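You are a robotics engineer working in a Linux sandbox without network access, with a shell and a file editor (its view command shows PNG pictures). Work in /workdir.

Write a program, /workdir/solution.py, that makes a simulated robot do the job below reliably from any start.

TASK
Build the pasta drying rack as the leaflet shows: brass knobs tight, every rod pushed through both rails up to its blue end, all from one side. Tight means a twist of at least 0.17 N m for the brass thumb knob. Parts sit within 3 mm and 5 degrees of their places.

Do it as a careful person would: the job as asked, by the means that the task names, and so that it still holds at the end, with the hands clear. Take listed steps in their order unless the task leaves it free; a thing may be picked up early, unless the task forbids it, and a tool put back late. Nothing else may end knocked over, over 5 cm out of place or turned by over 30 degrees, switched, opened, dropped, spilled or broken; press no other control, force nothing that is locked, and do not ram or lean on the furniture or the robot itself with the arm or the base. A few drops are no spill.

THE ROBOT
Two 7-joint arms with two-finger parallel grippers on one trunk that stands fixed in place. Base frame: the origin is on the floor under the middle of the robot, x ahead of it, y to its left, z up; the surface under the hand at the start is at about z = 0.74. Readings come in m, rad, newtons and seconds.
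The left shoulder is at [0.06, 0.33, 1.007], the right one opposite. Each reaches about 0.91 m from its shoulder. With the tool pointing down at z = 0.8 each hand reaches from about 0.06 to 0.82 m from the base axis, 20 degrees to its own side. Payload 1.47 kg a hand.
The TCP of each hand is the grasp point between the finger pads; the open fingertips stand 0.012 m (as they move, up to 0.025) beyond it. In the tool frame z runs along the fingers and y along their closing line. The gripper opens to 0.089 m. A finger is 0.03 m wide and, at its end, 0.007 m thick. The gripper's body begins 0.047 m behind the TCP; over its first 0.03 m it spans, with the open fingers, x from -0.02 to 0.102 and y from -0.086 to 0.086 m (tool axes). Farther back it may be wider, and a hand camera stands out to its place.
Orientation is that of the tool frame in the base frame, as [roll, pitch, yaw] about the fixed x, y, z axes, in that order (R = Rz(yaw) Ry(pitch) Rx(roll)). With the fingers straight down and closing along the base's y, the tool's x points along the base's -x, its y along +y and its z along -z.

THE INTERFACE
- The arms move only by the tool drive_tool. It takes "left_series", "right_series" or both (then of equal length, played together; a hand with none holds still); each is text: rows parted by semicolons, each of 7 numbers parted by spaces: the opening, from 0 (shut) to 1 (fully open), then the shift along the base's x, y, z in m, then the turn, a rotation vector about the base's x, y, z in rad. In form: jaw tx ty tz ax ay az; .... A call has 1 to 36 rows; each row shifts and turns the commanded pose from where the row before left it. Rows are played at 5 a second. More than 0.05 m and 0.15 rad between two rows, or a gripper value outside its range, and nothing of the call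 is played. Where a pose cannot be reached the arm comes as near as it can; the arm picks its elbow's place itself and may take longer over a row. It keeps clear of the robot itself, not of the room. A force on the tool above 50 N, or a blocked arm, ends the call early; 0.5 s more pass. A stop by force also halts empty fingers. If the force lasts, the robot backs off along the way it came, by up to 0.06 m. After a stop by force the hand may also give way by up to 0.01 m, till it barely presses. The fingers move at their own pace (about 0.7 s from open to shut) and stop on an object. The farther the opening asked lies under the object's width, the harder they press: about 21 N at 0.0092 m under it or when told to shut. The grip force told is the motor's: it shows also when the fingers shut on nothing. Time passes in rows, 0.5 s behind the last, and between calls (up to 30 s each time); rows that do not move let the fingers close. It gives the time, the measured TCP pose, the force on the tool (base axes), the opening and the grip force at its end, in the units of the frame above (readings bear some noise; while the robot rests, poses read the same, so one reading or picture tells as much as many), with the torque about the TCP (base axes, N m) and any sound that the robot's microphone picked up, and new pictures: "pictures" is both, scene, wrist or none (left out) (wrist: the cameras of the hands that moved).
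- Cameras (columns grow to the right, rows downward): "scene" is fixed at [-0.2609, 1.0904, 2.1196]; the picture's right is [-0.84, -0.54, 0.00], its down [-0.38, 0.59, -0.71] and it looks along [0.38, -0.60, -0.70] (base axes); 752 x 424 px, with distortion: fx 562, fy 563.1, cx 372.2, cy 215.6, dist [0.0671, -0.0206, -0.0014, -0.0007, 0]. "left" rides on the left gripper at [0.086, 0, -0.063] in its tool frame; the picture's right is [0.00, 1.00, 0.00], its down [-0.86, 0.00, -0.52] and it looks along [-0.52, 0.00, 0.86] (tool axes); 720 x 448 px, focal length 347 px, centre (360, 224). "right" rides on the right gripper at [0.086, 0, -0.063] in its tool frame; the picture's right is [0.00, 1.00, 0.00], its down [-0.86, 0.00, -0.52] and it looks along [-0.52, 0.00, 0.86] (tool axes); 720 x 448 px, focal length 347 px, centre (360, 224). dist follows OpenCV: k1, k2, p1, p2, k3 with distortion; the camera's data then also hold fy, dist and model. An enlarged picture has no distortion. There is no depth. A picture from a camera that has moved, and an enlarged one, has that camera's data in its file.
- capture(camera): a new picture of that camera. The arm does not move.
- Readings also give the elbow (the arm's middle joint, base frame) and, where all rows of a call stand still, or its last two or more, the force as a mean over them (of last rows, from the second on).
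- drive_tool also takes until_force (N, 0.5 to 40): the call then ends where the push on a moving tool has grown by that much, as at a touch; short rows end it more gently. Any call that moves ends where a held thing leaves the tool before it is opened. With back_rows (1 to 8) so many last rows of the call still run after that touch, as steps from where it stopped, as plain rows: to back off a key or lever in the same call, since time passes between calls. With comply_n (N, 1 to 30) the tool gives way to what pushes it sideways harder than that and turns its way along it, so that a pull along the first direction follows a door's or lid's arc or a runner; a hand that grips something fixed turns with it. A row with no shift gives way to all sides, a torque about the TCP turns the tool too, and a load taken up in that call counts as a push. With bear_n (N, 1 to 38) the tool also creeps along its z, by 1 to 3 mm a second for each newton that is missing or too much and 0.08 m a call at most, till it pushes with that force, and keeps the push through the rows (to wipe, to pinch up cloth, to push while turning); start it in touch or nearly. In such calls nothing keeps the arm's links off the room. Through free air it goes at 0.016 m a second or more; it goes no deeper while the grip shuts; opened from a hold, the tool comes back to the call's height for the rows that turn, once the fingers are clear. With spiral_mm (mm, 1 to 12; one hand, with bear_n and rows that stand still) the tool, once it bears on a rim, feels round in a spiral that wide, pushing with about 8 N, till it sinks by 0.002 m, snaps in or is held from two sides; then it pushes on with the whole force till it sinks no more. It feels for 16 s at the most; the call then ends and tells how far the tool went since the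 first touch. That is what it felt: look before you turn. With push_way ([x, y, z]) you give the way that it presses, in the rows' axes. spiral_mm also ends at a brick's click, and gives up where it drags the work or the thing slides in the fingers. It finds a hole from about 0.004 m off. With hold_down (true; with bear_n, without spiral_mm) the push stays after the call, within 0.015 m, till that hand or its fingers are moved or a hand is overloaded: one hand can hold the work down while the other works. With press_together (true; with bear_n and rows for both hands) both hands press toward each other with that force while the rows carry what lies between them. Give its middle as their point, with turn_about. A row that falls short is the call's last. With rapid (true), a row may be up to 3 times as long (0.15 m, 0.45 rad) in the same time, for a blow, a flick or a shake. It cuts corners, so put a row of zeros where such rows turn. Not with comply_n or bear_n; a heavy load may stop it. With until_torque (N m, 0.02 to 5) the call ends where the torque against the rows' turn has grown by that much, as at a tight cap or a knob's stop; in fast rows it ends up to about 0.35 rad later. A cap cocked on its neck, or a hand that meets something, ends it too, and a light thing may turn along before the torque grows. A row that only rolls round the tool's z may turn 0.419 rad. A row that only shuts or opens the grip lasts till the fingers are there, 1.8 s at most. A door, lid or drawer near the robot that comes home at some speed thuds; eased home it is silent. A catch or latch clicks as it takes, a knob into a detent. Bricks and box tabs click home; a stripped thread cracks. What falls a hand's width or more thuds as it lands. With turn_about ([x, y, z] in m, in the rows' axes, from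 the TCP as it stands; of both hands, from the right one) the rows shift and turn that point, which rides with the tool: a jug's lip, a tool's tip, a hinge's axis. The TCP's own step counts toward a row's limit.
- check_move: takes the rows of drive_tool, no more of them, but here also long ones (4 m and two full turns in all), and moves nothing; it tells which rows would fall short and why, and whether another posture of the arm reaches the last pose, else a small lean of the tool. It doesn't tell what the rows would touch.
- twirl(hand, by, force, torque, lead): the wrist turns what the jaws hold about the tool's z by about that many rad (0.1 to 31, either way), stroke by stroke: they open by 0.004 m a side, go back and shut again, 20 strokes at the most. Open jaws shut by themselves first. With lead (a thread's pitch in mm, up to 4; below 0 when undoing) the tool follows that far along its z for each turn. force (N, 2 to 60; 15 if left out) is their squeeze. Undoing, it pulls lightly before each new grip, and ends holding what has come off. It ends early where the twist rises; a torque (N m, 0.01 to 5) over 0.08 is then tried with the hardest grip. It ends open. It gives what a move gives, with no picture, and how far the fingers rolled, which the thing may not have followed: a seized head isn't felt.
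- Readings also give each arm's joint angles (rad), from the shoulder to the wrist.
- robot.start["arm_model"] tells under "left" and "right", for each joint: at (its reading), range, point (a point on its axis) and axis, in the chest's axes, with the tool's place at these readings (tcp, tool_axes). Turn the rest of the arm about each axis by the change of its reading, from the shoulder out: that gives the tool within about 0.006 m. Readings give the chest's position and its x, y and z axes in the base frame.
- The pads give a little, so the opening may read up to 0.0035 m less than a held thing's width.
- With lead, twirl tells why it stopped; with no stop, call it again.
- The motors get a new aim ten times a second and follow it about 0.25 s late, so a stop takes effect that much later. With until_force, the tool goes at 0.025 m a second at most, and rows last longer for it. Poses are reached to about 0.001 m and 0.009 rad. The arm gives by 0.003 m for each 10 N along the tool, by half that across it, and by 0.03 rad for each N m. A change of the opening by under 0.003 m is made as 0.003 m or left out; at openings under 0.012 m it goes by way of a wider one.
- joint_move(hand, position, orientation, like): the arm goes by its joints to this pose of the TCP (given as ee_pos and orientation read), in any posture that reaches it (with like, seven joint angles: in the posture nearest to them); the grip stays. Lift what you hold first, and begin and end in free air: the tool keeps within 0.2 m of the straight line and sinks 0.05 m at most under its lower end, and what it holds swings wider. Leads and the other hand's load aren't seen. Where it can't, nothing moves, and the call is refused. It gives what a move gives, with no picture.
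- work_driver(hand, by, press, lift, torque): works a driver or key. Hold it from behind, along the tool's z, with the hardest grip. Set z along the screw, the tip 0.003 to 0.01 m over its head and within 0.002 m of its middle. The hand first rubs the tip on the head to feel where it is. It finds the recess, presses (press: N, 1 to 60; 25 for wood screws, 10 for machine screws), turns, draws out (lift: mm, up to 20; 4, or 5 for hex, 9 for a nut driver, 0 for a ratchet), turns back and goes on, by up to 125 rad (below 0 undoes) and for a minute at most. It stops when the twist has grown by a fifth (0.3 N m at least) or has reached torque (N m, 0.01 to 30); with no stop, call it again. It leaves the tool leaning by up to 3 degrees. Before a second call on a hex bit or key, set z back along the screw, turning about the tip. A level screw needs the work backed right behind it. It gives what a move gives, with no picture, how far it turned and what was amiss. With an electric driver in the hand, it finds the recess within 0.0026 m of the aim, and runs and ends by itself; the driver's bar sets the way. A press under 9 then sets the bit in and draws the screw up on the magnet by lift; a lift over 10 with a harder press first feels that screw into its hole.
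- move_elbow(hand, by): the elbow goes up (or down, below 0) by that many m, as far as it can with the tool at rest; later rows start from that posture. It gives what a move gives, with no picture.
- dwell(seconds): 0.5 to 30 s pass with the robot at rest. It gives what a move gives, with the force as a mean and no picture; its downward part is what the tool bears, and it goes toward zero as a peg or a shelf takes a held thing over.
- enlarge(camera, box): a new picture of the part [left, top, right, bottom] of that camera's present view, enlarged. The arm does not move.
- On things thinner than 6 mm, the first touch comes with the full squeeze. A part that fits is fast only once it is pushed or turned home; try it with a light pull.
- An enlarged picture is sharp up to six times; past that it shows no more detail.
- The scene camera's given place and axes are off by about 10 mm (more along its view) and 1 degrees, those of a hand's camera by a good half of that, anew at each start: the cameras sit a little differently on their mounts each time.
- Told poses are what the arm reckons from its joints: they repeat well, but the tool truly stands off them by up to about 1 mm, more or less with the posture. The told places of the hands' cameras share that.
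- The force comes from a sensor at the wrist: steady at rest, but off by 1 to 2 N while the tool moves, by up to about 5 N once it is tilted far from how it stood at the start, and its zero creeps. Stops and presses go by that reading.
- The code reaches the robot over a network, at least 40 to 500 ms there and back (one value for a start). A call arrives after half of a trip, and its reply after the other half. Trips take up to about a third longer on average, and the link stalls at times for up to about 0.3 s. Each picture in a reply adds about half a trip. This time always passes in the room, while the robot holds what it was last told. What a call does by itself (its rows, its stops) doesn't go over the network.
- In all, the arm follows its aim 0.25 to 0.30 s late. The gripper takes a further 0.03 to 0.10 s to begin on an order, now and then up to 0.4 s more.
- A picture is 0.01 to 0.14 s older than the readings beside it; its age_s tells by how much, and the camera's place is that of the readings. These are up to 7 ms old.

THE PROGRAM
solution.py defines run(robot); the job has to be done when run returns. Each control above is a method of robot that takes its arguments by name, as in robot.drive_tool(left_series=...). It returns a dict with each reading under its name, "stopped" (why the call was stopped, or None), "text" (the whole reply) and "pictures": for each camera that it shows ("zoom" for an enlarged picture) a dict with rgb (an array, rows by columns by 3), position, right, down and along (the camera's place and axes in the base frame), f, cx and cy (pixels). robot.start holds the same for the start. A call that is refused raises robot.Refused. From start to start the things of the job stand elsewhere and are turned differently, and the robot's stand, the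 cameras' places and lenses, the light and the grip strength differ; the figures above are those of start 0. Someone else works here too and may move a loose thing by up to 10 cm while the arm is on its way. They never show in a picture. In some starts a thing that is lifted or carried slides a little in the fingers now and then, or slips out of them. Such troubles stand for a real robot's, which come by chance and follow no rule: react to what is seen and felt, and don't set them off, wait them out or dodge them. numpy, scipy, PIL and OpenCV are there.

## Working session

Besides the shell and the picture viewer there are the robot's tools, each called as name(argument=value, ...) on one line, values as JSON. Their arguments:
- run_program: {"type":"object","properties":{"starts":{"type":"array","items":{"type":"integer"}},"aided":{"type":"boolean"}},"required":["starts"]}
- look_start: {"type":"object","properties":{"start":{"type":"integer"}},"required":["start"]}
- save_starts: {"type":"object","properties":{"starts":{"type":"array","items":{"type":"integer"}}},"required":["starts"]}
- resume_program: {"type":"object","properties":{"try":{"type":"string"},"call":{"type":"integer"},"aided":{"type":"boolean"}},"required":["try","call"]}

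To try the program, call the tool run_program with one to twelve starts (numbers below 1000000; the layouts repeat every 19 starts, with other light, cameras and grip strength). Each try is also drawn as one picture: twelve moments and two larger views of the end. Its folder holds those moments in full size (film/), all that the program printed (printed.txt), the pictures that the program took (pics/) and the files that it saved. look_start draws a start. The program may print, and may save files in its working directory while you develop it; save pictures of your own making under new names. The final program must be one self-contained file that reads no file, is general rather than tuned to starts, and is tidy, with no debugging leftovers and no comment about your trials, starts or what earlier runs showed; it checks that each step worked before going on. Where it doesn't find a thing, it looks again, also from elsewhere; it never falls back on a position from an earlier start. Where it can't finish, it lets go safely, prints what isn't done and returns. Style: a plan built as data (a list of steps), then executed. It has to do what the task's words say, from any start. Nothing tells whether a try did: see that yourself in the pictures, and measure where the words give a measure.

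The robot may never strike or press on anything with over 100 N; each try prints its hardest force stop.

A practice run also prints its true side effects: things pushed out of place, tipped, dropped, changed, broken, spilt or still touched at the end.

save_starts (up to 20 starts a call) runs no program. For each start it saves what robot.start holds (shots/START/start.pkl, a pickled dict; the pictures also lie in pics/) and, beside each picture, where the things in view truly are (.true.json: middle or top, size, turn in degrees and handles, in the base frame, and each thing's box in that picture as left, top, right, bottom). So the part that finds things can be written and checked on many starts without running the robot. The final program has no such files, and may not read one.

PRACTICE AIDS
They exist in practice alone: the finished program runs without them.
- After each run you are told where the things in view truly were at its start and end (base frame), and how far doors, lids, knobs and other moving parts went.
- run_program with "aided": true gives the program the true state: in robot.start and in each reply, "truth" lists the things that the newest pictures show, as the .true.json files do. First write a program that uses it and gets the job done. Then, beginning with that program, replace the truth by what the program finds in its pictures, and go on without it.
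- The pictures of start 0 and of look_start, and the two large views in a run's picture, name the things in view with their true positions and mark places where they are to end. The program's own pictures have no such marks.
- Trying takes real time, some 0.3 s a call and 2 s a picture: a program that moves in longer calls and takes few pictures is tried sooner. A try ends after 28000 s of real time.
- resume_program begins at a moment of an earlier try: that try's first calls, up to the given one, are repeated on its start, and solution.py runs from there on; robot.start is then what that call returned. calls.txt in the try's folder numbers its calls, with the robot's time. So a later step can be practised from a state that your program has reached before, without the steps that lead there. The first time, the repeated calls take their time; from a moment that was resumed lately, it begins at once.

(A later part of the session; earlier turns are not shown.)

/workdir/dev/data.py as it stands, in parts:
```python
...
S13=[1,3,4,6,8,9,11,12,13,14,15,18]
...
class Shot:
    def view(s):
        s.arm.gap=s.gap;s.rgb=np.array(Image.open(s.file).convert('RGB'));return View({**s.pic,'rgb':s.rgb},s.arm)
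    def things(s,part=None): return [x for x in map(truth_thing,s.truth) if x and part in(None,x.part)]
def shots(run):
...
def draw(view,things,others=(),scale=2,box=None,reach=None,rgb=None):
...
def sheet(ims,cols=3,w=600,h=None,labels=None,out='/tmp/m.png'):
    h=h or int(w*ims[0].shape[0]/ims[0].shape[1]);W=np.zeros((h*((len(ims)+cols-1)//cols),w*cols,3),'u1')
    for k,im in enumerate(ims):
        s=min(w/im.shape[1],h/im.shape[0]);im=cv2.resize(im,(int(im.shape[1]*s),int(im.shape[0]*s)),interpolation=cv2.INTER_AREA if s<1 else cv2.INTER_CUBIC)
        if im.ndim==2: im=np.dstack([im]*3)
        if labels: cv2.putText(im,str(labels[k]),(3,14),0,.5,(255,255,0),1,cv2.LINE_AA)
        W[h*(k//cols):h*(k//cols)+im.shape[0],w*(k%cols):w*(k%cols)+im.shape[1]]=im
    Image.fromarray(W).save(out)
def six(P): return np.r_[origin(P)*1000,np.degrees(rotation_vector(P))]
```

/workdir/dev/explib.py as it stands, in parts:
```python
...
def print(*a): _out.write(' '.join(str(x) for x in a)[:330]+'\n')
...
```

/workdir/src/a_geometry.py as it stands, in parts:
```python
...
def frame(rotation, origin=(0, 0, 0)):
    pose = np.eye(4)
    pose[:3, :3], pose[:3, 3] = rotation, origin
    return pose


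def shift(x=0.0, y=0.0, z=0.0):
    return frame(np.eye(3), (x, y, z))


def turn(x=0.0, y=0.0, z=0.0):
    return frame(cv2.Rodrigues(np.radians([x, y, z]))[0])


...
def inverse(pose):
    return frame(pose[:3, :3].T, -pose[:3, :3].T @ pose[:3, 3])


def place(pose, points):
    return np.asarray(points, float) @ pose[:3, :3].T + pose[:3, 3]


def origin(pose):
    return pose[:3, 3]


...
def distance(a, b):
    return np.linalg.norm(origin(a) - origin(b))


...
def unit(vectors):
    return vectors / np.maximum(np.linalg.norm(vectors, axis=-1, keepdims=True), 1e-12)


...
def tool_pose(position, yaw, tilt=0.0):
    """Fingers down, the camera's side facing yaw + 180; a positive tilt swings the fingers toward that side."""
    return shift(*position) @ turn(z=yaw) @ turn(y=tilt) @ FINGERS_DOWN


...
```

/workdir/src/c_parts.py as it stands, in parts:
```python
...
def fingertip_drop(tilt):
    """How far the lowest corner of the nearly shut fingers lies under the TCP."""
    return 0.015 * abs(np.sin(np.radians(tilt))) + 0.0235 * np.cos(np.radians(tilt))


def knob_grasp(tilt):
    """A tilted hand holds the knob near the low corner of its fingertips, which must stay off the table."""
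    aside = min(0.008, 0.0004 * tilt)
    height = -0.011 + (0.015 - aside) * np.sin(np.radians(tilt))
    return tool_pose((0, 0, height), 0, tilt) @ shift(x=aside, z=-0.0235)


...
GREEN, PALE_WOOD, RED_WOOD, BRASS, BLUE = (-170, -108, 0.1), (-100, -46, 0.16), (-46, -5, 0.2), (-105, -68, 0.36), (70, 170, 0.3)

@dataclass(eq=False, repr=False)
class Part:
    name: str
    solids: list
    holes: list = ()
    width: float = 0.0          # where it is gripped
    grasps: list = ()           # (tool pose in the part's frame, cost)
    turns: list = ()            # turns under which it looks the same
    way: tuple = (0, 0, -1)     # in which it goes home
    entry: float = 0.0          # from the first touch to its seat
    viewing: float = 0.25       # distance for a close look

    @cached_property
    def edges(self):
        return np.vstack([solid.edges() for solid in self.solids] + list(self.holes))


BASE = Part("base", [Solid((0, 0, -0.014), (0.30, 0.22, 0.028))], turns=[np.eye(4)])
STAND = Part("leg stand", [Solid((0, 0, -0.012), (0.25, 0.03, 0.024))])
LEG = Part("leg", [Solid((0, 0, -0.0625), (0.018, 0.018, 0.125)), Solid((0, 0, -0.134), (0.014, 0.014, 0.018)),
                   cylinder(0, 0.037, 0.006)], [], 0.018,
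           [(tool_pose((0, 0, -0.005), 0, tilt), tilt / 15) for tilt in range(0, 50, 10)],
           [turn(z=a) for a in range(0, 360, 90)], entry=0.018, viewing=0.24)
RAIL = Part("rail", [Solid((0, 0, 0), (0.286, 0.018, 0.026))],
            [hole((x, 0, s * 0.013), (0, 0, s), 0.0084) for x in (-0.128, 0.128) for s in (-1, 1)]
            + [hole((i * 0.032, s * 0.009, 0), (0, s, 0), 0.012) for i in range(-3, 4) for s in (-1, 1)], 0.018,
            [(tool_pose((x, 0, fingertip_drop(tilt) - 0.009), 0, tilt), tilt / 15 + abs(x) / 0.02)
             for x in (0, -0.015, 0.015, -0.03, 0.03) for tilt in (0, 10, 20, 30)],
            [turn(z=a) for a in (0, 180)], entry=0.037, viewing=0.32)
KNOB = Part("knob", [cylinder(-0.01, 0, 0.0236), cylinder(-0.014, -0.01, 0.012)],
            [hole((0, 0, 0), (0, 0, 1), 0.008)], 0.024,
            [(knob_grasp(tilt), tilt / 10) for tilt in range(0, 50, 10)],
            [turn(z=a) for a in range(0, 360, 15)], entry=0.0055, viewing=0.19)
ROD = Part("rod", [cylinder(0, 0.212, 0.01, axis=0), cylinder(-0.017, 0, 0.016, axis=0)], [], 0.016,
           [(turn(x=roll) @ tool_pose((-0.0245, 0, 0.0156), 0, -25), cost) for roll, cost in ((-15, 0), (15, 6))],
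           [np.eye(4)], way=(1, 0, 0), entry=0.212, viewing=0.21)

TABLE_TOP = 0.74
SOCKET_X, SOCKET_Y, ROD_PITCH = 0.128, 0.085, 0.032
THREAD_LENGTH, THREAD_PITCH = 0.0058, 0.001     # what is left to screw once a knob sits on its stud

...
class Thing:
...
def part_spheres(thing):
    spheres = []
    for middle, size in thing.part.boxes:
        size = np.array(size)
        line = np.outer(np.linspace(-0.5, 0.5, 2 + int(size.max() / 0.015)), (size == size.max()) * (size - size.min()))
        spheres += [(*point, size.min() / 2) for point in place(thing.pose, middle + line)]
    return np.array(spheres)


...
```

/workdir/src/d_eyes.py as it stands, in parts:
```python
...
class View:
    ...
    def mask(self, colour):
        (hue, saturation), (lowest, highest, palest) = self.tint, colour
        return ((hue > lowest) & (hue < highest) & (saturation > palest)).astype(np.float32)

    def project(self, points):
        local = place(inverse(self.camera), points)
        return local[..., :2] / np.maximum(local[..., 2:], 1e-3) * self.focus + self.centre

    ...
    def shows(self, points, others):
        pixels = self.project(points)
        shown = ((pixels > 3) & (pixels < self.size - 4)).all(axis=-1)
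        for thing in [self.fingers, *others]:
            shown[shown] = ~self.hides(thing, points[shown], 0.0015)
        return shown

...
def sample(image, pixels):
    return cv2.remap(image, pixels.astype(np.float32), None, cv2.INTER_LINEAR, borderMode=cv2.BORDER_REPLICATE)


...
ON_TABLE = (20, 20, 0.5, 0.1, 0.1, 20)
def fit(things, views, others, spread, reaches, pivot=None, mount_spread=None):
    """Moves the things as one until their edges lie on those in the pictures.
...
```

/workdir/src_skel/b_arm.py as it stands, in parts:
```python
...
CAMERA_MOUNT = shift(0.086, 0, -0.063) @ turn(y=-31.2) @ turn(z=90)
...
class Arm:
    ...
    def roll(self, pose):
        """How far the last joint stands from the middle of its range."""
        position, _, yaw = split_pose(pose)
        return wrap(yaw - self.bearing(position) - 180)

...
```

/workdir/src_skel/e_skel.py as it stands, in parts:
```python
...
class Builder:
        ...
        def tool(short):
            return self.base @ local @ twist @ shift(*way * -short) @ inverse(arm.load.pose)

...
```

View /tmp/m.png

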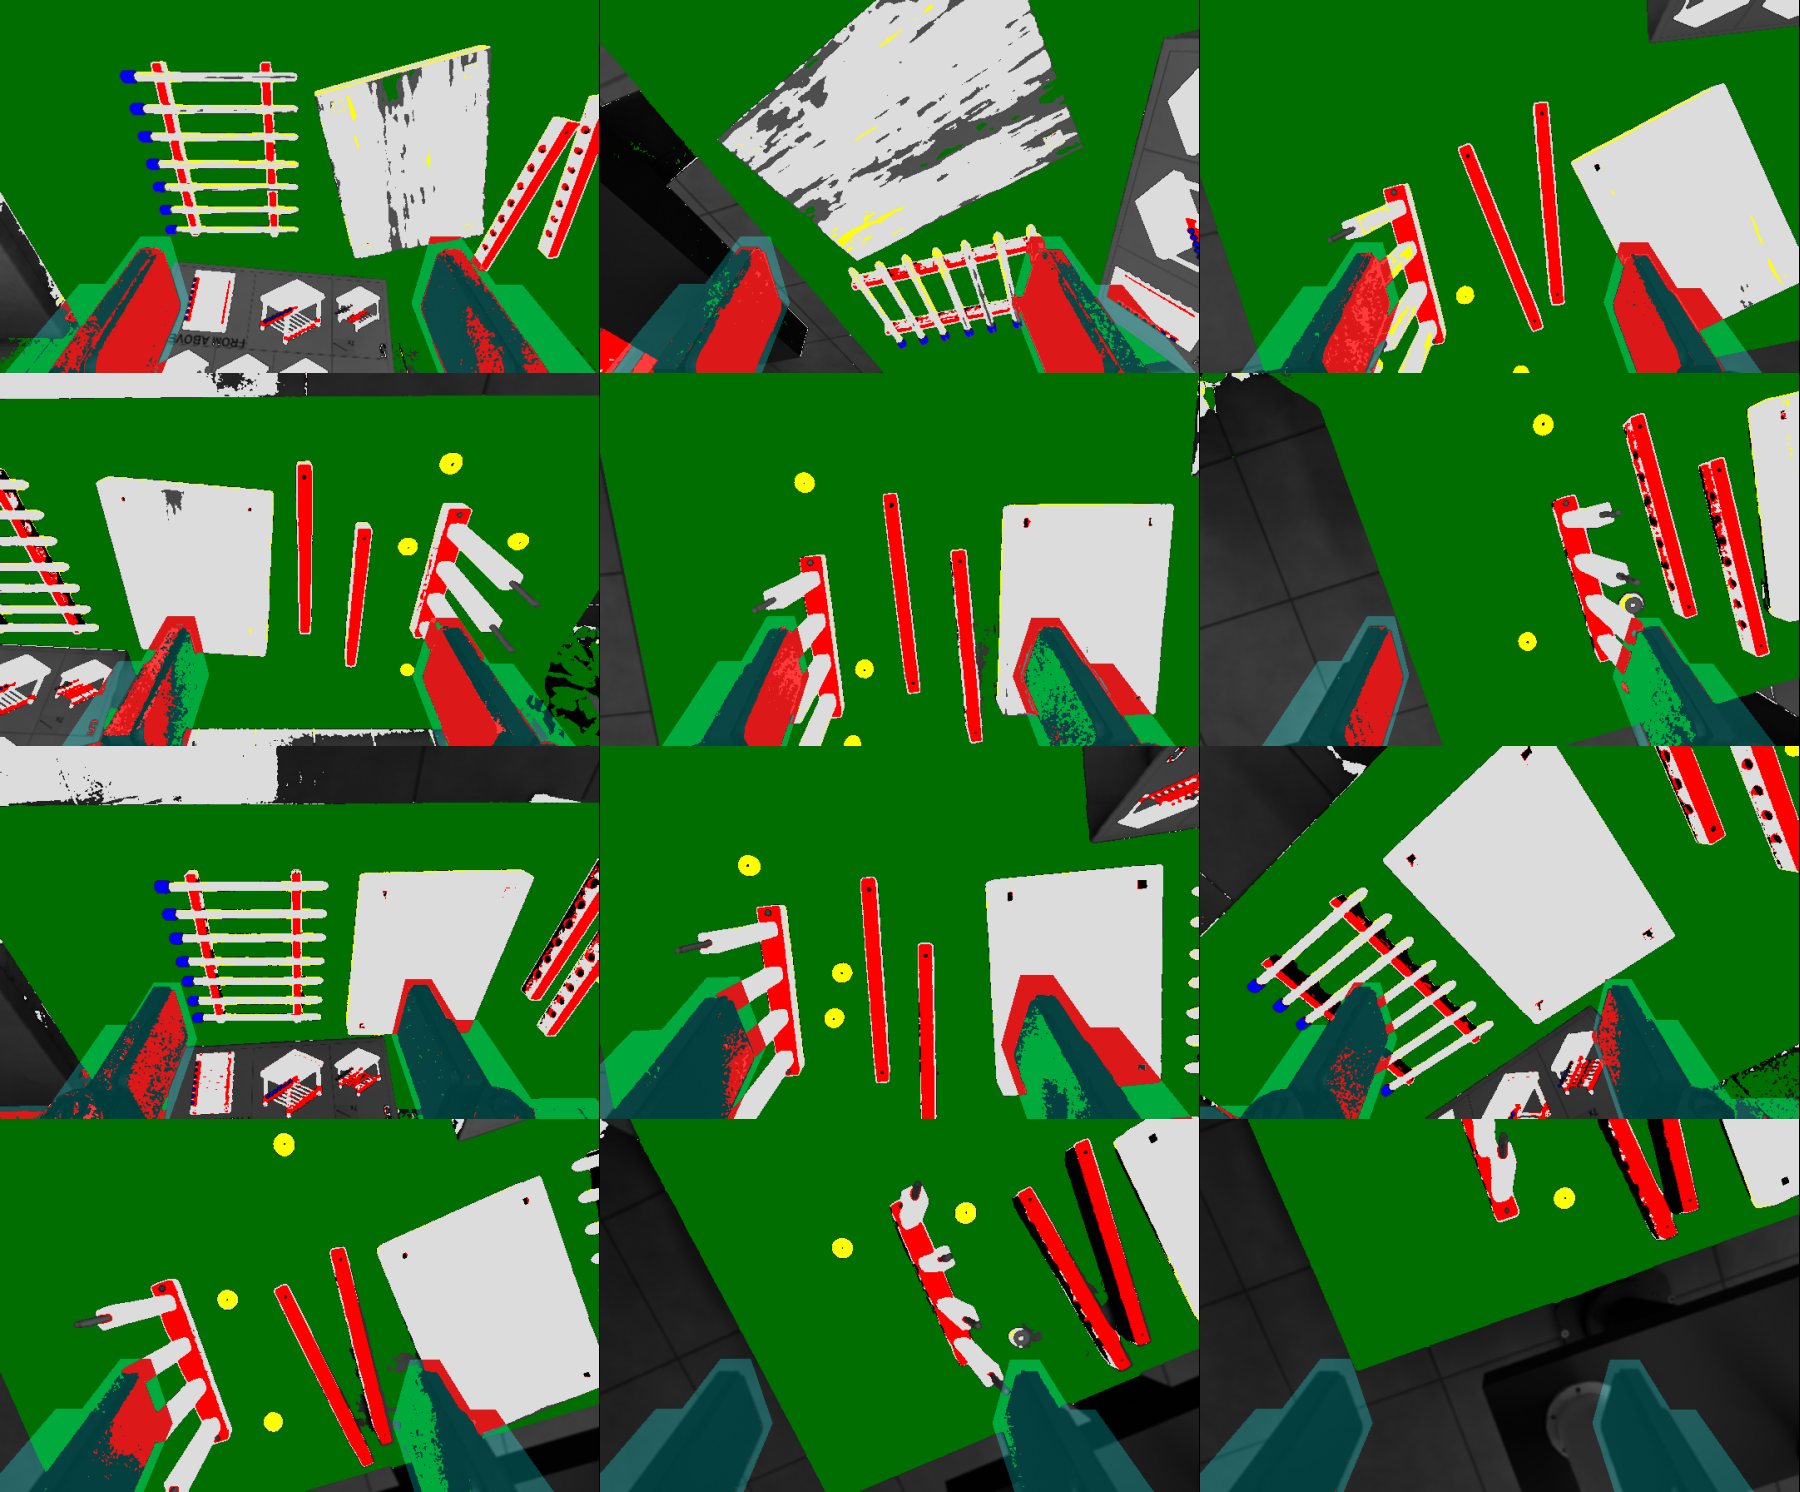

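```bash
cd /workdir/dev; cat > t4.py <<'E'
from data import *
from itertools import product
cube=np.array(list(product((-1,1),repeat=3)))
ims=[];lab=[]
for n in (11,15,12):
    S,arms=shots(f'013_start{n}')
    s=[s for s in S if s.tag=='hover knob' and s.zoom][0];v=s.view();t=Thing(KNOB,v.tool@s.load)
    m,sup=fit([t],[v],[],(3,1,3,1,4,.01),(.004,.002,.001,.0007),pivot=frame(v.tool[:3,:3],origin(t.pose)));t.pose=m@t.pose
    print(n,six(inverse(v.tool@s.load)@t.pose).round(2),sup,s.gap)
    ims.append(draw(v,[t],scale=2,box=place(t.pose,cube*.011)))
    s=[s for s in S if s.tag=='survey'][2];v=s.view();legs=s.things(LEG);st=Thing(STAND,shift(*np.mean([origin(l.pose)[:2] for l in legs],0),.764))
    ims.append(draw(v,[st]+legs,scale=3,box=place(st.pose,cube*(.11,.01,.01))))
    s=[s for s in S if s.tag=='inspect knob'][0];v=s.view();k=min(s.things(KNOB),key=lambda k:np.linalg.norm(v.project(origin(k.pose))-(360,170)))
    m,sup=fit([k],[v],[],ON_TABLE,(.006,.003,.0015));k.pose=m@k.pose;print(six(m),sup)
    ims.append(draw(v,[k],scale=8,box=place(k.pose,cube*.012)))
sheet(ims,3,560,560)
E
python3 t4.py
```

```text
11 [ 1.37 -0.24  0.95  0.01  1.71 -0.01] 1.0 0.0237
[-68.0071 158.5947  -0.0094   0.      -0.     -14.4107] 0.9705882352941176
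15 [ 1.72  0.33 -0.23  0.06  2.12 -0.01] 0.9047619047619048 0.0241
[ 68.2562 -65.4433  -0.0112   0.0012   0.0012  10.2189] 0.9047619047619048
12 [-1.54 -0.59 -0.38 -0.    0.81  0.  ] 1.0 0.024
[ 22.3945 -44.5309  -0.0012   0.      -0.       3.7425] 0.9117647058823529
```

View /tmp/m.png

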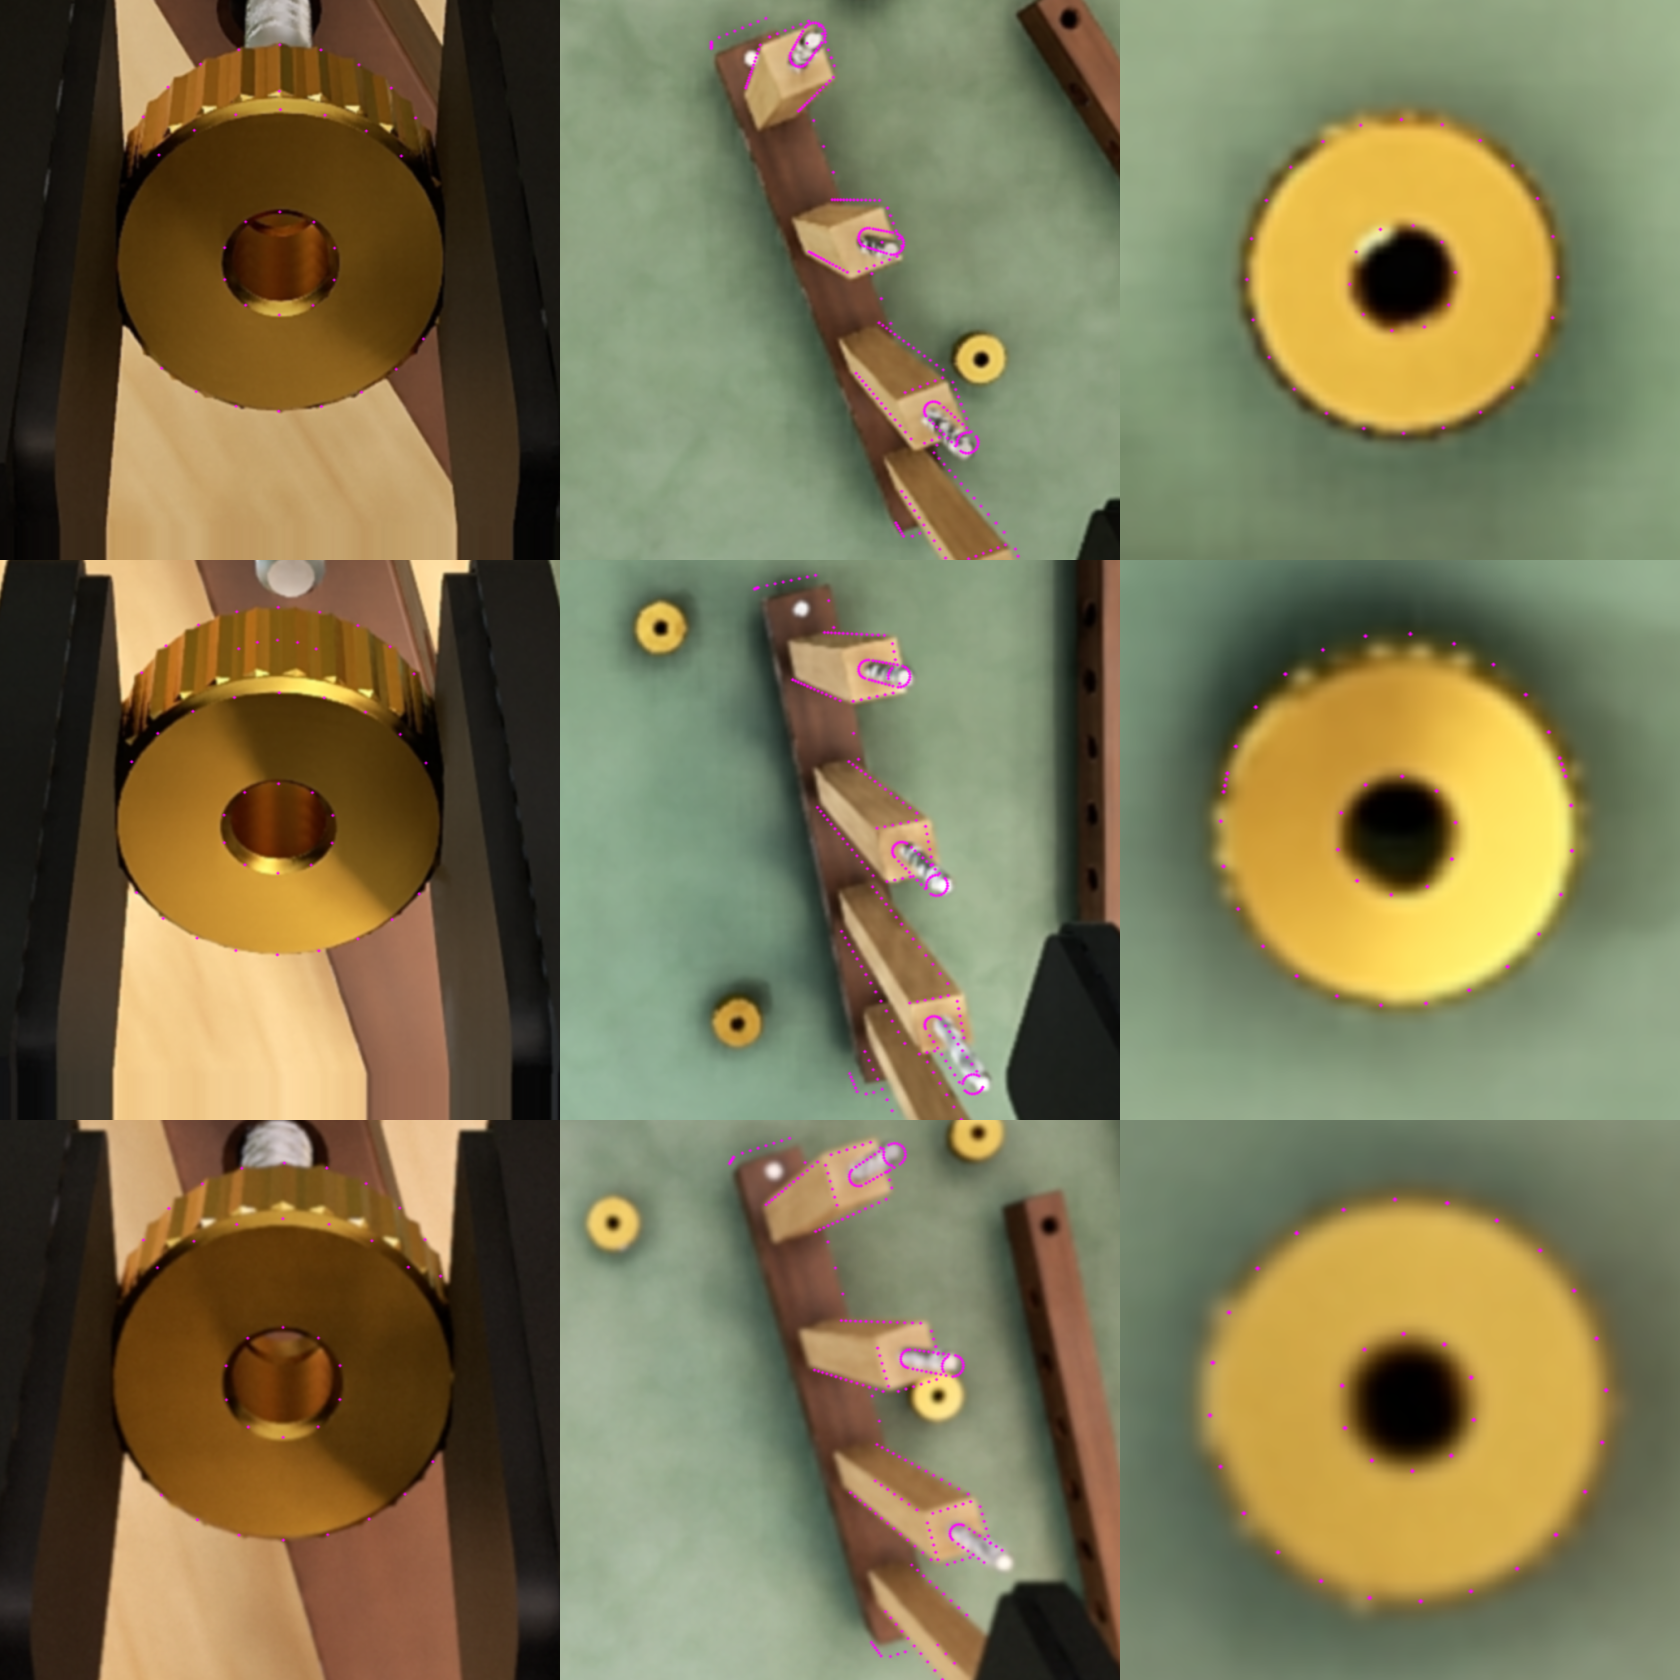

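```bash
cd /workdir && cat > src/b_shapes.py <<'E'


# ---------------------------------------------------------------- shapes

class Solid:
    """A box or, with more sides, a cylinder about the given axis that fills that box."""

    def __init__(self, middle, size, axis=2, sides=4):
        self.middle, self.half, self.sharp = np.array(middle, float), np.array(size) / 2, sides == 4
        self.along, first, second = np.roll(np.eye(3), -axis, axis=0)
        angles = np.arange(sides) * 2 * np.pi / sides
        self.normals = np.outer(np.cos(angles), first) + np.outer(np.sin(angles), second)
        self.slabs = np.vstack([self.along, self.normals[:sides // 2]])

    def edges(self):
        """Points along the edges: position, direction, the normals of the two faces, and whether the edge is sharp."""
        end, lines = self.along * self.half, []
        pairs = self.normals + np.roll(self.normals, 1, axis=0)
        corners = self.half * (pairs if self.sharp else unit(pairs))
        for i, normal in enumerate(self.normals):
            corner, following = corners[i], corners[(i + 1) % len(corners)]
            lines += [(corner - end, corner + end, self.normals[i - 1], normal)]
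            lines += [(corner + s * end, following + s * end, s * self.along, normal) for s in (-1, 1)]
        rows = []
        for a, b, one, other in lines:
            count = max(1, int(np.sqrt(np.linalg.norm(b - a) / 0.0005)) - 1)
            rows += [(*self.middle + a + (b - a) * (i + 1) / (count + 1), *unit(b - a), *one, *other, self.sharp)
                     for i in range(count)]
        return np.array(rows)

    def blocks(self, eye, points, margin):
        """Which sight lines from the eye to the points pass through it, grown by the margin."""
        half = np.linalg.norm(self.slabs * self.half, axis=1) + margin
        start, way = self.slabs @ (eye - self.middle), (points - eye) @ self.slabs.T + 1e-9
        low, high = (-half - start) / way, (half - start) / way
        enters, leaves = np.minimum(low, high).max(axis=-1), np.maximum(low, high).min(axis=-1)
        return (enters < np.minimum(leaves, 1)) & (leaves > 0)

    def gap(self, points):
        return np.linalg.norm(np.maximum(np.abs(points - self.middle) - self.half, 0), axis=-1)


def cylinder(start, end, diameter, axis=2):
    along = np.eye(3)[axis]
    size = along * (end - start) + (1 - along) * diameter
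    return Solid(along * (start + end) / 2, size, axis, sides=24 if diameter > 0.015 else 12)


def ring(middle, normal, diameter, count=10):
    """A circle on a face, in the form of Solid.edges."""
    angles = np.arange(count) * 2 * np.pi / count
    outward = np.outer(np.cos(angles), np.roll(normal, 1)) + np.outer(np.sin(angles), np.roll(normal, 2))
    return np.array([(*middle + way * diameter / 2, *np.cross(normal, way), *normal, *normal, True) for way in outward])
E
python3 - <<'E'
s=open('/workdir/src/c_parts.py').read()
a=s.index('@dataclass(eq=False, repr=False)\nclass Part:'); b=s.index('TABLE_TOP = 0.74')
new='''@dataclass(eq=False, repr=False)
class Part:
    name: str
    solids: list
    rings: list = ()
    rests: list = ()            # (pose on a surface, patches seen from above: colour, height, x, length, width)
    width: float = 0.0          # where it is gripped
    grasps: list = ()           # (tool pose in the part's frame, cost)
    turns: list = (np.eye(4),)  # turns under which it looks the same
    way: tuple = (0, 0, -1)     # in which it goes home
    entry: float = 0.0          # from the first touch to its seat
    viewing: float = 0.25       # distance for a close look

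    @cached_property
    def edges(self):
        return np.vstack([solid.edges() for solid in self.solids] + list(self.rings))


BASE = Part("base", [Solid((0, 0, -0.014), (0.30, 0.22, 0.028))],
            rests=[(shift(z=0.028), [(PALE_WOOD, 0.028, 0, 0.30, 0.22)])], turns=[turn(z=a) for a in (0, 180)])
STAND = Part("leg stand", [Solid((0, 0, 0.012), (0.24, 0.028, 0.024))])
LEG = Part(
    "leg", [Solid((0, 0, -0.0625), (0.018, 0.018, 0.125)), Solid((0, 0, -0.134), (0.014, 0.014, 0.018)),
            cylinder(0, 0.0365, 0.0058)],
    rests=[(shift(z=0.149), [(PALE_WOOD, z, 0, 0.018, 0.018) for z in (0.05, 0.095, 0.14)]),
           (shift(0.07, 0, 0.009) @ turn(y=90), [(PALE_WOOD, 0.014, 0, 0.14, 0.018)])],
    width=0.018, grasps=[(tool_pose((0, 0, -0.005), 0, tilt), tilt / 15) for tilt in range(0, 50, 10)],
    turns=[turn(z=a) for a in range(0, 360, 90)], entry=0.018, viewing=0.24)
RAIL = Part(
    "rail", [Solid((0, 0, 0), (0.286, 0.018, 0.026))],
    rings=[ring((x, 0, s * 0.013), (0, 0, s), 0.0084) for x in (-0.128, 0.128) for s in (-1, 1)]
    + [ring((i * 0.032, s * 0.009, 0), (0, s, 0), 0.012, 6) for i in range(-3, 4) for s in (-1, 1)],
    rests=[(shift(z=0.013), [(RED_WOOD, 0.026, 0, 0.286, 0.018)]),
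           (shift(z=0.009) @ turn(x=90), [(RED_WOOD, 0.018, 0, 0.286, 0.026)])],
    width=0.018, grasps=[(tool_pose((x, 0, fingertip_drop(tilt) - 0.009), 0, tilt), tilt / 15 + abs(x) / 0.02)
                         for x in (0, -0.015, 0.015, -0.03, 0.03) for tilt in (0, 10, 20, 30)],
    turns=[turn(z=a) for a in (0, 180)], entry=0.037, viewing=0.32)
KNOB = Part(
    "knob", [cylinder(-0.0098, -0.0008, 0.0236), cylinder(-0.014, -0.0098, 0.012)],
    rings=[ring((0, 0, 0), (0, 0, 1), 0.022, 24), ring((0, 0, 0), (0, 0, 1), 0.008)],
    rests=[(shift(z=0.014), [(BRASS, 0.012, 0, 0.022, 0.022)])],
    width=0.024, grasps=[(knob_grasp(tilt), tilt / 10) for tilt in range(0, 50, 10)],
    turns=[turn(z=a) for a in range(0, 360, 15)], entry=0.0055, viewing=0.19)
ROD = Part(
    "rod", [cylinder(0, 0.206, 0.01, axis=0), cylinder(-0.017, 0, 0.016, axis=0), cylinder(0.206, 0.212, 0.006, axis=0)],
    rests=[(shift(z=z) @ turn(y=dip), [(BLUE, z, -0.0085, 0.017, 0.016), (PALE_WOOD, z, 0.106, 0.212, 0.01)])
           for z, dip in ((0.019, 0), (0.008, 0.8))],
    width=0.016, grasps=[(turn(x=roll) @ tool_pose((-0.0245, 0, 0.0156), 0, -25), cost) for roll, cost in ((-15, 0), (15, 6))],
    way=(1, 0, 0), entry=0.212, viewing=0.21)

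'''
s=s[:a]+new+s[b:]
s=s.replace('''    for middle, size in thing.part.boxes:
        size = np.array(size)
        line = np.outer(np.linspace(-0.5, 0.5, 2 + int(size.max() / 0.015)), (size == size.max()) * (size - size.min()))
        spheres += [(*point, size.min() / 2) for point in place(thing.pose, middle + line)]
''','''    for solid in thing.part.solids:
        half = solid.half
        line = np.outer(np.linspace(-1, 1, 2 + int(half.max() / 0.0075)), (half == half.max()) * (half - half.min()))
        spheres += [(*point, half.min()) for point in place(thing.pose, solid.middle + line)]
''').replace('''        for middle, size in thing.part.boxes:
            outside = np.maximum(np.abs(local - middle) - np.array(size) / 2, 0)
            least = np.minimum(least, (np.linalg.norm(outside, axis=-1) - radii).min(axis=-1))
''','''        for solid in thing.part.solids:
            least = np.minimum(least, (solid.gap(local) - radii).min(axis=-1))
''')
open('/workdir/src/c_parts.py','w').write(s)
E
cat >> src/d_eyes.py <<'E'


CELL = 0.003
GRID = np.stack(np.meshgrid(np.arange(0.2, 1.0, CELL), np.arange(-0.7, 0.8, CELL), 0.0), axis=-1)[:, :, 0]


def overhead(views, colour, height, others):
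    """A map of a level plane: the share of the views that show the colour there, and whether any shows the place."""
    points, coloured, seen = GRID + (0, 0, height), 0, 0
    others = [thing for thing in others if part_spheres(thing)[:, 2].max() > height - 0.02]
    for view in views:
        shown = view.shows(points, others)
        coloured, seen = coloured + shown * sample(view.mask(colour), view.project(points)), seen + shown
    return np.float32(coloured / np.maximum(seen, 1)), np.float32(seen > 0)


def average(image, yaw, x, length, width):
    """The mean of a map over a turned rectangle that lies x ahead of each cell."""
    radius = int((abs(x) + np.hypot(length, width) / 2) / CELL) + 1
    steps = np.arange(-radius, radius + 1) * CELL
    local = np.dstack(np.meshgrid(steps, steps)) @ turn(z=yaw)[:2, :2] - (x, 0)
    kernel = np.clip(((length / 2, width / 2) - np.abs(local)) / CELL + 0.5, 0, 1).prod(axis=-1)
    return cv2.filter2D(image, -1, np.float32(kernel / kernel.sum()), borderType=cv2.BORDER_CONSTANT)


def candidates(patches, views, others, level, count):
    """The places on a surface where these coloured patches stand out best from their surroundings."""
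    maps = [overhead(views, colour, level + height, others) for colour, height, *_ in patches]
    length, width = np.max([patch[3:] for patch in patches], axis=0)
    yaws = np.arange(-90, 90 if len(patches) == 1 else 270, np.clip(300 * width / length ** 0.5 / 3, 2, 4)) if length > width else [0]
    best, best_yaw = np.zeros(GRID.shape[:2]), np.zeros(GRID.shape[:2])
    for yaw in yaws:
        scores = []
        for (share, seen), (_, _, x, length, width) in zip(maps, patches):
            inside, wider = (average(share, yaw, x, length + more, width + more) for more in (0, 0.016))
            ratio = length * width / ((length + 0.016) * (width + 0.016))
            scores.append(inside - 0.7 * (wider - ratio * inside) / (1 - ratio))
        score = np.min(scores, axis=0)
        best_yaw[score > best], best = yaw, np.maximum(best, score)
    peaks = np.argwhere((best > 0.2) & (best == cv2.dilate(best, np.ones((7, 7)))))
    peaks = sorted(map(tuple, peaks), key=lambda cell: -best[cell])[:count]
    return [(best[cell], shift(*GRID[cell][:2], level) @ turn(z=best_yaw[cell])) for cell in peaks]
E
cat > dev/t_det.py <<'E'
from data import *
import time
names=sys.argv[1].split(',');parts={p.name:p for p in (BASE,LEG,RAIL,KNOB,ROD)}
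for n in S13:
    S,arms=shots(f'013_start{n}')
    for s in S[:2]: s.view().tint
    first=next(i for i,s in enumerate(S) if s.tag=='survey')
    for name in names:
        p=parts[name]
        if p is BASE:
            for a in arms.values(): a.mount=CAMERA_MOUNT
        ss=S[:2] if p is BASE else S[2:7] if p is ROD else S[first:first+4]
        V=[s.view() for s in ss];others=[] if p is BASE else ss[0].things(BASE)
        T=[t for s in S[:first+4] for t in s.things(p)];t0=time.time();out=[]
        rest,patches=p.rests[0]
        for sc,P in candidates(patches,V,others,.74,9):
            t=Thing(p,P@rest);m,sup=fit([t],V,others,ON_TABLE,(.008,.005,.003,.0015)) if p is not BASE else (np.eye(4),0)
            e=min(distance(x.pose,t.pose) for x in T);e2=min(distance(x.pose,m@t.pose) for x in T)
            out.append(f'{sc:.2f}/{sup:.2f}/{e*1e3:.0f}>{e2*1e3:.0f}')
        print(n,name,round(time.time()-t0,1),' '.join(out))
E
cd dev && python3 t_det.py base && python3 t_det.py leg,rail,knob,rod
```

```text
1 base 0.8 0.84/0.00/12>12 0.60/0.00/28>28 0.58/0.00/34>34 0.58/0.00/60>60 0.57/0.00/61>61 0.50/0.00/65>65 0.31/0.00/484>484 0.31/0.00/250>250 0.29/0.00/482>482
3 base 0.7 0.67/0.00/6>6 0.60/0.00/53>53 0.59/0.00/58>58 0.58/0.00/60>60 0.57/0.00/52>52 0.57/0.00/54>54 0.47/0.00/90>90 0.33/0.00/238>238 0.31/0.00/499>499
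4 base 0.7 0.69/0.00/15>15 0.63/0.00/19>19 0.60/0.00/51>51 0.59/0.00/56>56 0.57/0.00/42>42 0.57/0.00/46>46 0.40/0.00/131>131 0.30/0.00/162>162 0.29/0.00/306>306
6 base 0.7 0.73/0.00/10>10 0.60/0.00/54>54 0.40/0.00/450>450 0.40/0.00/437>437 0.36/0.00/264>264 0.32/0.00/482>482 0.31/0.00/274>274 0.30/0.00/266>266 0.28/0.00/308>308
8 base 0.7 0.62/0.00/20>20 0.62/0.00/10>10 0.59/0.00/61>61 0.58/0.00/54>54 0.56/0.00/58>58 0.55/0.00/47>47 0.54/0.00/50>50 0.43/0.00/106>106 0.39/0.00/372>372
9 base 0.7 0.69/0.00/12>12 0.67/0.00/4>4 0.56/0.00/60>60 0.43/0.00/87>87 0.39/0.00/419>419 0.36/0.00/135>135 0.33/0.00/271>271 0.28/0.00/357>357 0.28/0.00/276>276
11 base 0.8 0.70/0.00/8>8 0.70/0.00/13>13 0.58/0.00/56>56 0.58/0.00/47>47 0.55/0.00/54>54 0.55/0.00/65>65 0.38/0.00/112>112 0.38/0.00/247>247 0.36/0.00/125>125
12 base 0.8 0.73/0.00/8>8 0.59/0.00/53>53 0.58/0.00/61>61 0.41/0.00/81>81 0.35/0.00/100>100 0.35/0.00/111>111 0.33/0.00/285>285 0.31/0.00/146>146 0.29/0.00/125>125
13 base 0.8 0.65/0.00/26>26 0.63/0.00/29>29 0.62/0.00/59>59 0.60/0.00/59>59 0.59/0.00/14>14 0.52/0.00/59>59 0.43/0.00/103>103 0.42/0.00/92>92 0.41/0.00/293>293
14 base 0.8 0.66/0.00/21>21 0.63/0.00/59>59 0.59/0.00/67>67 0.41/0.00/31>31 0.40/0.00/39>39 0.38/0.00/116>116 0.35/0.00/267>267 0.35/0.00/266>266 0.35/0.00/266>266
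15 base 0.8 0.67/0.00/15>15 0.62/0.00/60>60 0.61/0.00/51>51 0.41/0.00/72>72 0.37/0.00/106>106 0.37/0.00/266>266 0.34/0.00/274>274 0.34/0.00/282>282 0.31/0.00/134>134
18 base 0.8 0.82/0.00/2>2 0.60/0.00/54>54 0.59/0.00/55>55 0.36/0.00/279>279 0.33/0.00/303>303 0.31/0.00/327>327 0.30/0.00/357>357 0.29/0.00/377>377 0.29/0.00/279>279
1 leg 0.8 0.57/0.43/3>1 0.53/0.59/1>1 0.51/0.43/1>2 0.49/0.16/310>310 0.49/0.41/5>3 0.49/0.30/391>393 0.48/0.32/415>413 0.47/0.18/364>364 0.47/0.19/340>339
1 rail 1.3 0.87/0.42/6>6 0.76/0.36/6>5 0.29/0.20/173>172 0.27/0.20/206>207 0.27/0.17/163>162 0.25/0.20/227>224 0.25/0.16/209>210 0.24/0.16/181>180 0.23/0.46/366>365
1 knob 0.3 0.84/0.59/342>344 0.84/0.41/175>174 0.61/0.30/3>4 0.42/0.52/1>2
1 rod 3.7 0.81/0.58/5>3 0.73/0.51/8>3 0.73/0.54/7>4 0.72/0.62/5>2 0.71/0.58/5>3 0.70/0.49/7>4 0.68/0.59/5>2 0.20/0.32/192>190
3 leg 0.6 0.62/0.76/4>2 0.58/0.75/2>2 0.57/0.76/4>2 0.52/0.66/7>2 0.47/0.39/414>413 0.46/0.32/318>319 0.46/0.43/438>440 0.46/0.21/364>362 0.45/0.29/453>451
3 rail 1.3 0.86/0.68/3>2 0.77/0.59/4>1 0.38/0.24/161>162 0.29/0.26/202>203 0.29/0.29/160>163 0.29/0.20/194>194 0.27/0.33/271>272 0.26/0.21/180>177 0.26/0.27/124>126
3 knob 0.3 0.83/0.62/2>2 0.82/0.63/136>137 0.81/0.59/3>2 0.80/0.66/198>200
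3 rod 3.9 0.74/0.60/3>3 0.74/0.53/6>3 0.73/0.57/3>4 0.72/0.61/6>3 0.70/0.65/6>2 0.65/0.55/6>2 0.64/0.55/6>3
4 leg 0.7 0.58/0.62/4>3 0.52/0.52/2>4 0.48/0.25/306>305 0.47/0.51/4>2 0.47/0.44/2>1 0.46/0.35/276>278 0.44/0.20/387>387 0.44/0.33/311>309 0.40/0.22/378>380
4 rail 1.3 0.82/0.61/2>2 0.81/0.50/1>2 0.30/0.22/135>133 0.27/0.25/135>137 0.27/0.22/131>130 0.25/0.24/167>165 0.23/0.30/156>153 0.23/0.21/113>114
4 knob 0.3 0.81/0.47/281>282 0.75/0.39/2>2 0.60/0.37/1>2 0.44/0.33/124>126
4 rod 4.0 0.78/0.61/7>3 0.73/0.72/7>2 0.71/0.54/10>4 0.71/0.61/10>4 0.68/0.61/10>3 0.65/0.68/8>3 0.49/0.65/2>3
6 leg 0.6 0.56/0.82/4>2 0.55/0.78/3>2 0.53/0.71/4>2 0.53/0.68/1>2 0.47/0.18/398>396 0.46/0.19/374>372 0.44/0.25/338>337 0.44/0.34/293>292 0.43/0.30/281>282
6 rail 1.3 0.84/0.76/2>1 0.78/0.84/3>2 0.34/0.18/163>162 0.30/0.23/174>171 0.29/0.28/24>24 0.29/0.22/23>24 0.29/0.19/157>156 0.24/0.16/142>142 0.22/0.24/208>208
6 knob 0.3 0.84/0.58/1>1 0.81/0.67/1>2 0.74/0.47/1>2 0.61/0.62/1>1
6 rod 3.8 0.72/0.59/12>9 0.70/0.66/9>3 0.64/0.54/9>5 0.63/0.62/9>3 0.60/0.63/9>4 0.57/0.57/9>4 0.38/0.68/1>4 0.26/0.23/258>258 0.22/0.30/244>244
8 leg 0.7 0.59/0.79/2>2 0.53/0.71/4>1 0.50/0.74/2>2 0.47/0.34/369>367 0.47/0.27/332>333 0.47/0.34/345>346 0.46/0.32/299>297 0.45/0.27/275>275 0.44/0.77/6>2
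8 rail 1.3 0.83/0.82/4>2 0.80/0.77/1>2 0.75/0.49/20>19 0.70/0.49/31>31 0.66/0.39/47>49 0.30/0.25/162>160 0.30/0.33/124>125 0.30/0.26/138>137 0.28/0.27/183>181
8 knob 0.3 0.82/0.55/3>1 0.82/0.55/2>1 0.78/0.55/66>67 0.72/0.54/62>63
8 rod 3.9 0.80/0.57/4>3 0.80/0.60/4>3 0.79/0.58/6>4 0.77/0.48/6>4 0.77/0.48/6>5 0.75/0.64/3>3 0.72/0.53/6>4
9 leg 0.7 0.59/0.73/1>1 0.53/0.58/4>1 0.52/0.57/6>2 0.46/0.56/1>1 0.42/0.21/372>372 0.39/0.27/473>477 0.36/0.17/287>286 0.35/0.17/308>308 0.35/0.24/274>272
9 rail 1.4 0.79/0.71/2>2 0.79/0.72/3>2 0.75/0.42/13>12 0.75/0.41/18>20 0.71/0.42/32>34 0.26/0.24/140>139 0.25/0.25/129>129 0.24/0.17/148>147 0.22/0.27/141>141
9 knob 0.3 0.68/0.54/2>2 0.59/0.58/1>2 0.58/0.61/61>62 0.50/0.60/151>154
9 rod 4.3 0.66/0.64/8>3 0.64/0.60/8>4 0.63/0.57/5>4 0.61/0.61/8>3 0.49/0.64/7>4 0.45/0.51/12>8 0.23/0.20/250>250 0.22/0.45/261>262 0.22/0.24/257>257
11 leg 0.8 0.60/0.82/3>2 0.56/0.74/2>2 0.55/0.71/1>2 0.50/0.68/4>2 0.49/0.29/431>427 0.48/0.32/410>409 0.47/0.39/383>383 0.46/0.24/368>368 0.45/0.28/338>337
11 rail 1.7 0.79/0.79/4>1 0.78/0.82/3>2 0.30/0.23/189>188 0.27/0.21/203>203 0.26/0.35/350>350 0.26/0.39/351>352 0.25/0.20/180>180 0.25/0.33/355>355 0.24/0.31/353>354
11 knob 0.4 0.78/0.63/1>2 0.78/0.58/129>127 0.76/0.71/3>2 0.75/0.73/64>64
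11 rod 4.1 0.77/0.51/7>5 0.76/0.51/7>4 0.72/0.48/7>4 0.66/0.48/9>9 0.64/0.55/7>3 0.61/0.55/9>4 0.61/0.49/10>7 0.20/0.24/232>234 0.20/0.14/224>223
12 leg 0.7 0.58/0.71/3>2 0.52/0.51/3>2 0.50/0.40/9>8 0.47/0.26/345>344 0.47/0.30/369>367 0.47/0.20/388>392 0.47/0.43/4>1 0.47/0.23/357>361 0.44/0.23/292>290
12 rail 1.3 0.84/0.58/1>1 0.74/0.64/0>1 0.28/0.22/128>127 0.28/0.17/115>115 0.25/0.16/177>175 0.25/0.18/104>105 0.24/0.15/118>118 0.23/0.18/163>162
12 knob 0.3 0.85/0.65/1>1 0.84/0.54/176>176 0.82/0.58/174>176 0.66/0.45/1>1
12 rod 3.8 0.65/0.59/10>4 0.64/0.52/10>4 0.64/0.43/16>15 0.64/0.51/13>10 0.59/0.57/7>4 0.58/0.59/7>4
13 leg 0.6 0.58/0.56/2>2 0.55/0.60/4>2 0.49/0.60/4>2 0.47/0.53/6>2 0.46/0.28/284>285 0.46/0.21/392>390 0.45/0.33/335>332 0.45/0.36/305>304 0.44/0.42/371>370
13 rail 1.3 0.84/0.72/2>3 0.79/0.61/4>3 0.50/0.23/48>47 0.29/0.21/151>150 0.27/0.23/132>130 0.26/0.25/135>135 0.25/0.20/169>170 0.23/0.24/160>159 0.22/0.22/117>117
13 knob 0.3 0.81/0.47/110>109 0.80/0.55/251>253 0.80/0.56/3>2 0.80/0.56/1>3
13 rod 3.7 0.71/0.64/7>2 0.69/0.62/7>2 0.65/0.64/7>1 0.62/0.65/7>2 0.61/0.57/10>7 0.55/0.66/7>2
14 leg 0.6 0.63/0.69/1>2 0.54/0.67/4>2 0.50/0.47/1>3 0.47/0.35/6>4 0.47/0.31/285>287 0.47/0.26/324>322 0.47/0.29/306>306 0.47/0.29/387>387 0.47/0.29/427>432
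14 rail 1.3 0.78/0.60/5>3 0.75/0.51/4>3 0.32/0.24/145>145 0.30/0.28/153>151 0.27/0.21/152>152 0.25/0.21/129>129 0.25/0.34/402>401 0.24/0.32/399>399 0.23/0.26/407>405
14 knob 0.3 0.82/0.52/192>191 0.80/0.46/1>2 0.76/0.52/196>195 0.65/0.45/4>3
14 rod 5.4 0.79/0.66/5>4 0.77/0.57/8>6 0.75/0.66/6>4 0.71/0.64/6>3 0.65/0.67/6>3 0.64/0.70/6>3 0.62/0.69/6>3 0.22/0.33/212>213
15 leg 0.9 0.57/0.49/2>4 0.55/0.47/2>3 0.53/0.56/2>2 0.48/0.39/350>352 0.48/0.37/365>364 0.45/0.53/5>4 0.38/0.25/357>358 0.37/0.39/319>320 0.36/0.40/330>329
15 rail 1.4 0.82/0.53/4>3 0.75/0.57/1>3 0.35/0.23/132>130 0.34/0.40/400>400 0.31/0.20/137>136 0.31/0.33/388>388 0.31/0.26/148>146 0.31/0.43/408>408 0.25/0.45/392>392
15 knob 0.3 0.82/0.48/151>151 0.81/0.45/3>2 0.60/0.42/239>240 0.42/0.59/3>3
15 rod 3.8 0.79/0.59/5>2 0.79/0.58/5>4 0.68/0.55/8>2 0.68/0.61/8>2 0.67/0.60/8>3 0.65/0.61/8>2 0.63/0.60/8>1
18 leg 0.7 0.61/0.74/5>1 0.54/0.68/3>1 0.51/0.54/8>2 0.51/0.56/1>1 0.47/0.21/376>373 0.46/0.38/260>258 0.46/0.26/352>351 0.45/0.21/328>328 0.43/0.33/287>284
18 rail 1.3 0.79/0.68/2>1 0.79/0.79/2>1 0.31/0.18/165>165 0.29/0.22/169>170 0.27/0.14/160>158 0.27/0.22/203>201 0.26/0.16/141>142 0.25/0.18/189>188 0.23/0.23/28>27
18 knob 0.3 0.82/0.61/159>159 0.80/0.60/2>2 0.79/0.57/2>1 0.61/0.50/4>1
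18 rod 3.9 0.61/0.46/15>14 0.60/0.51/12>8 0.59/0.56/11>8 0.58/0.58/11>9 0.48/0.64/12>9
```

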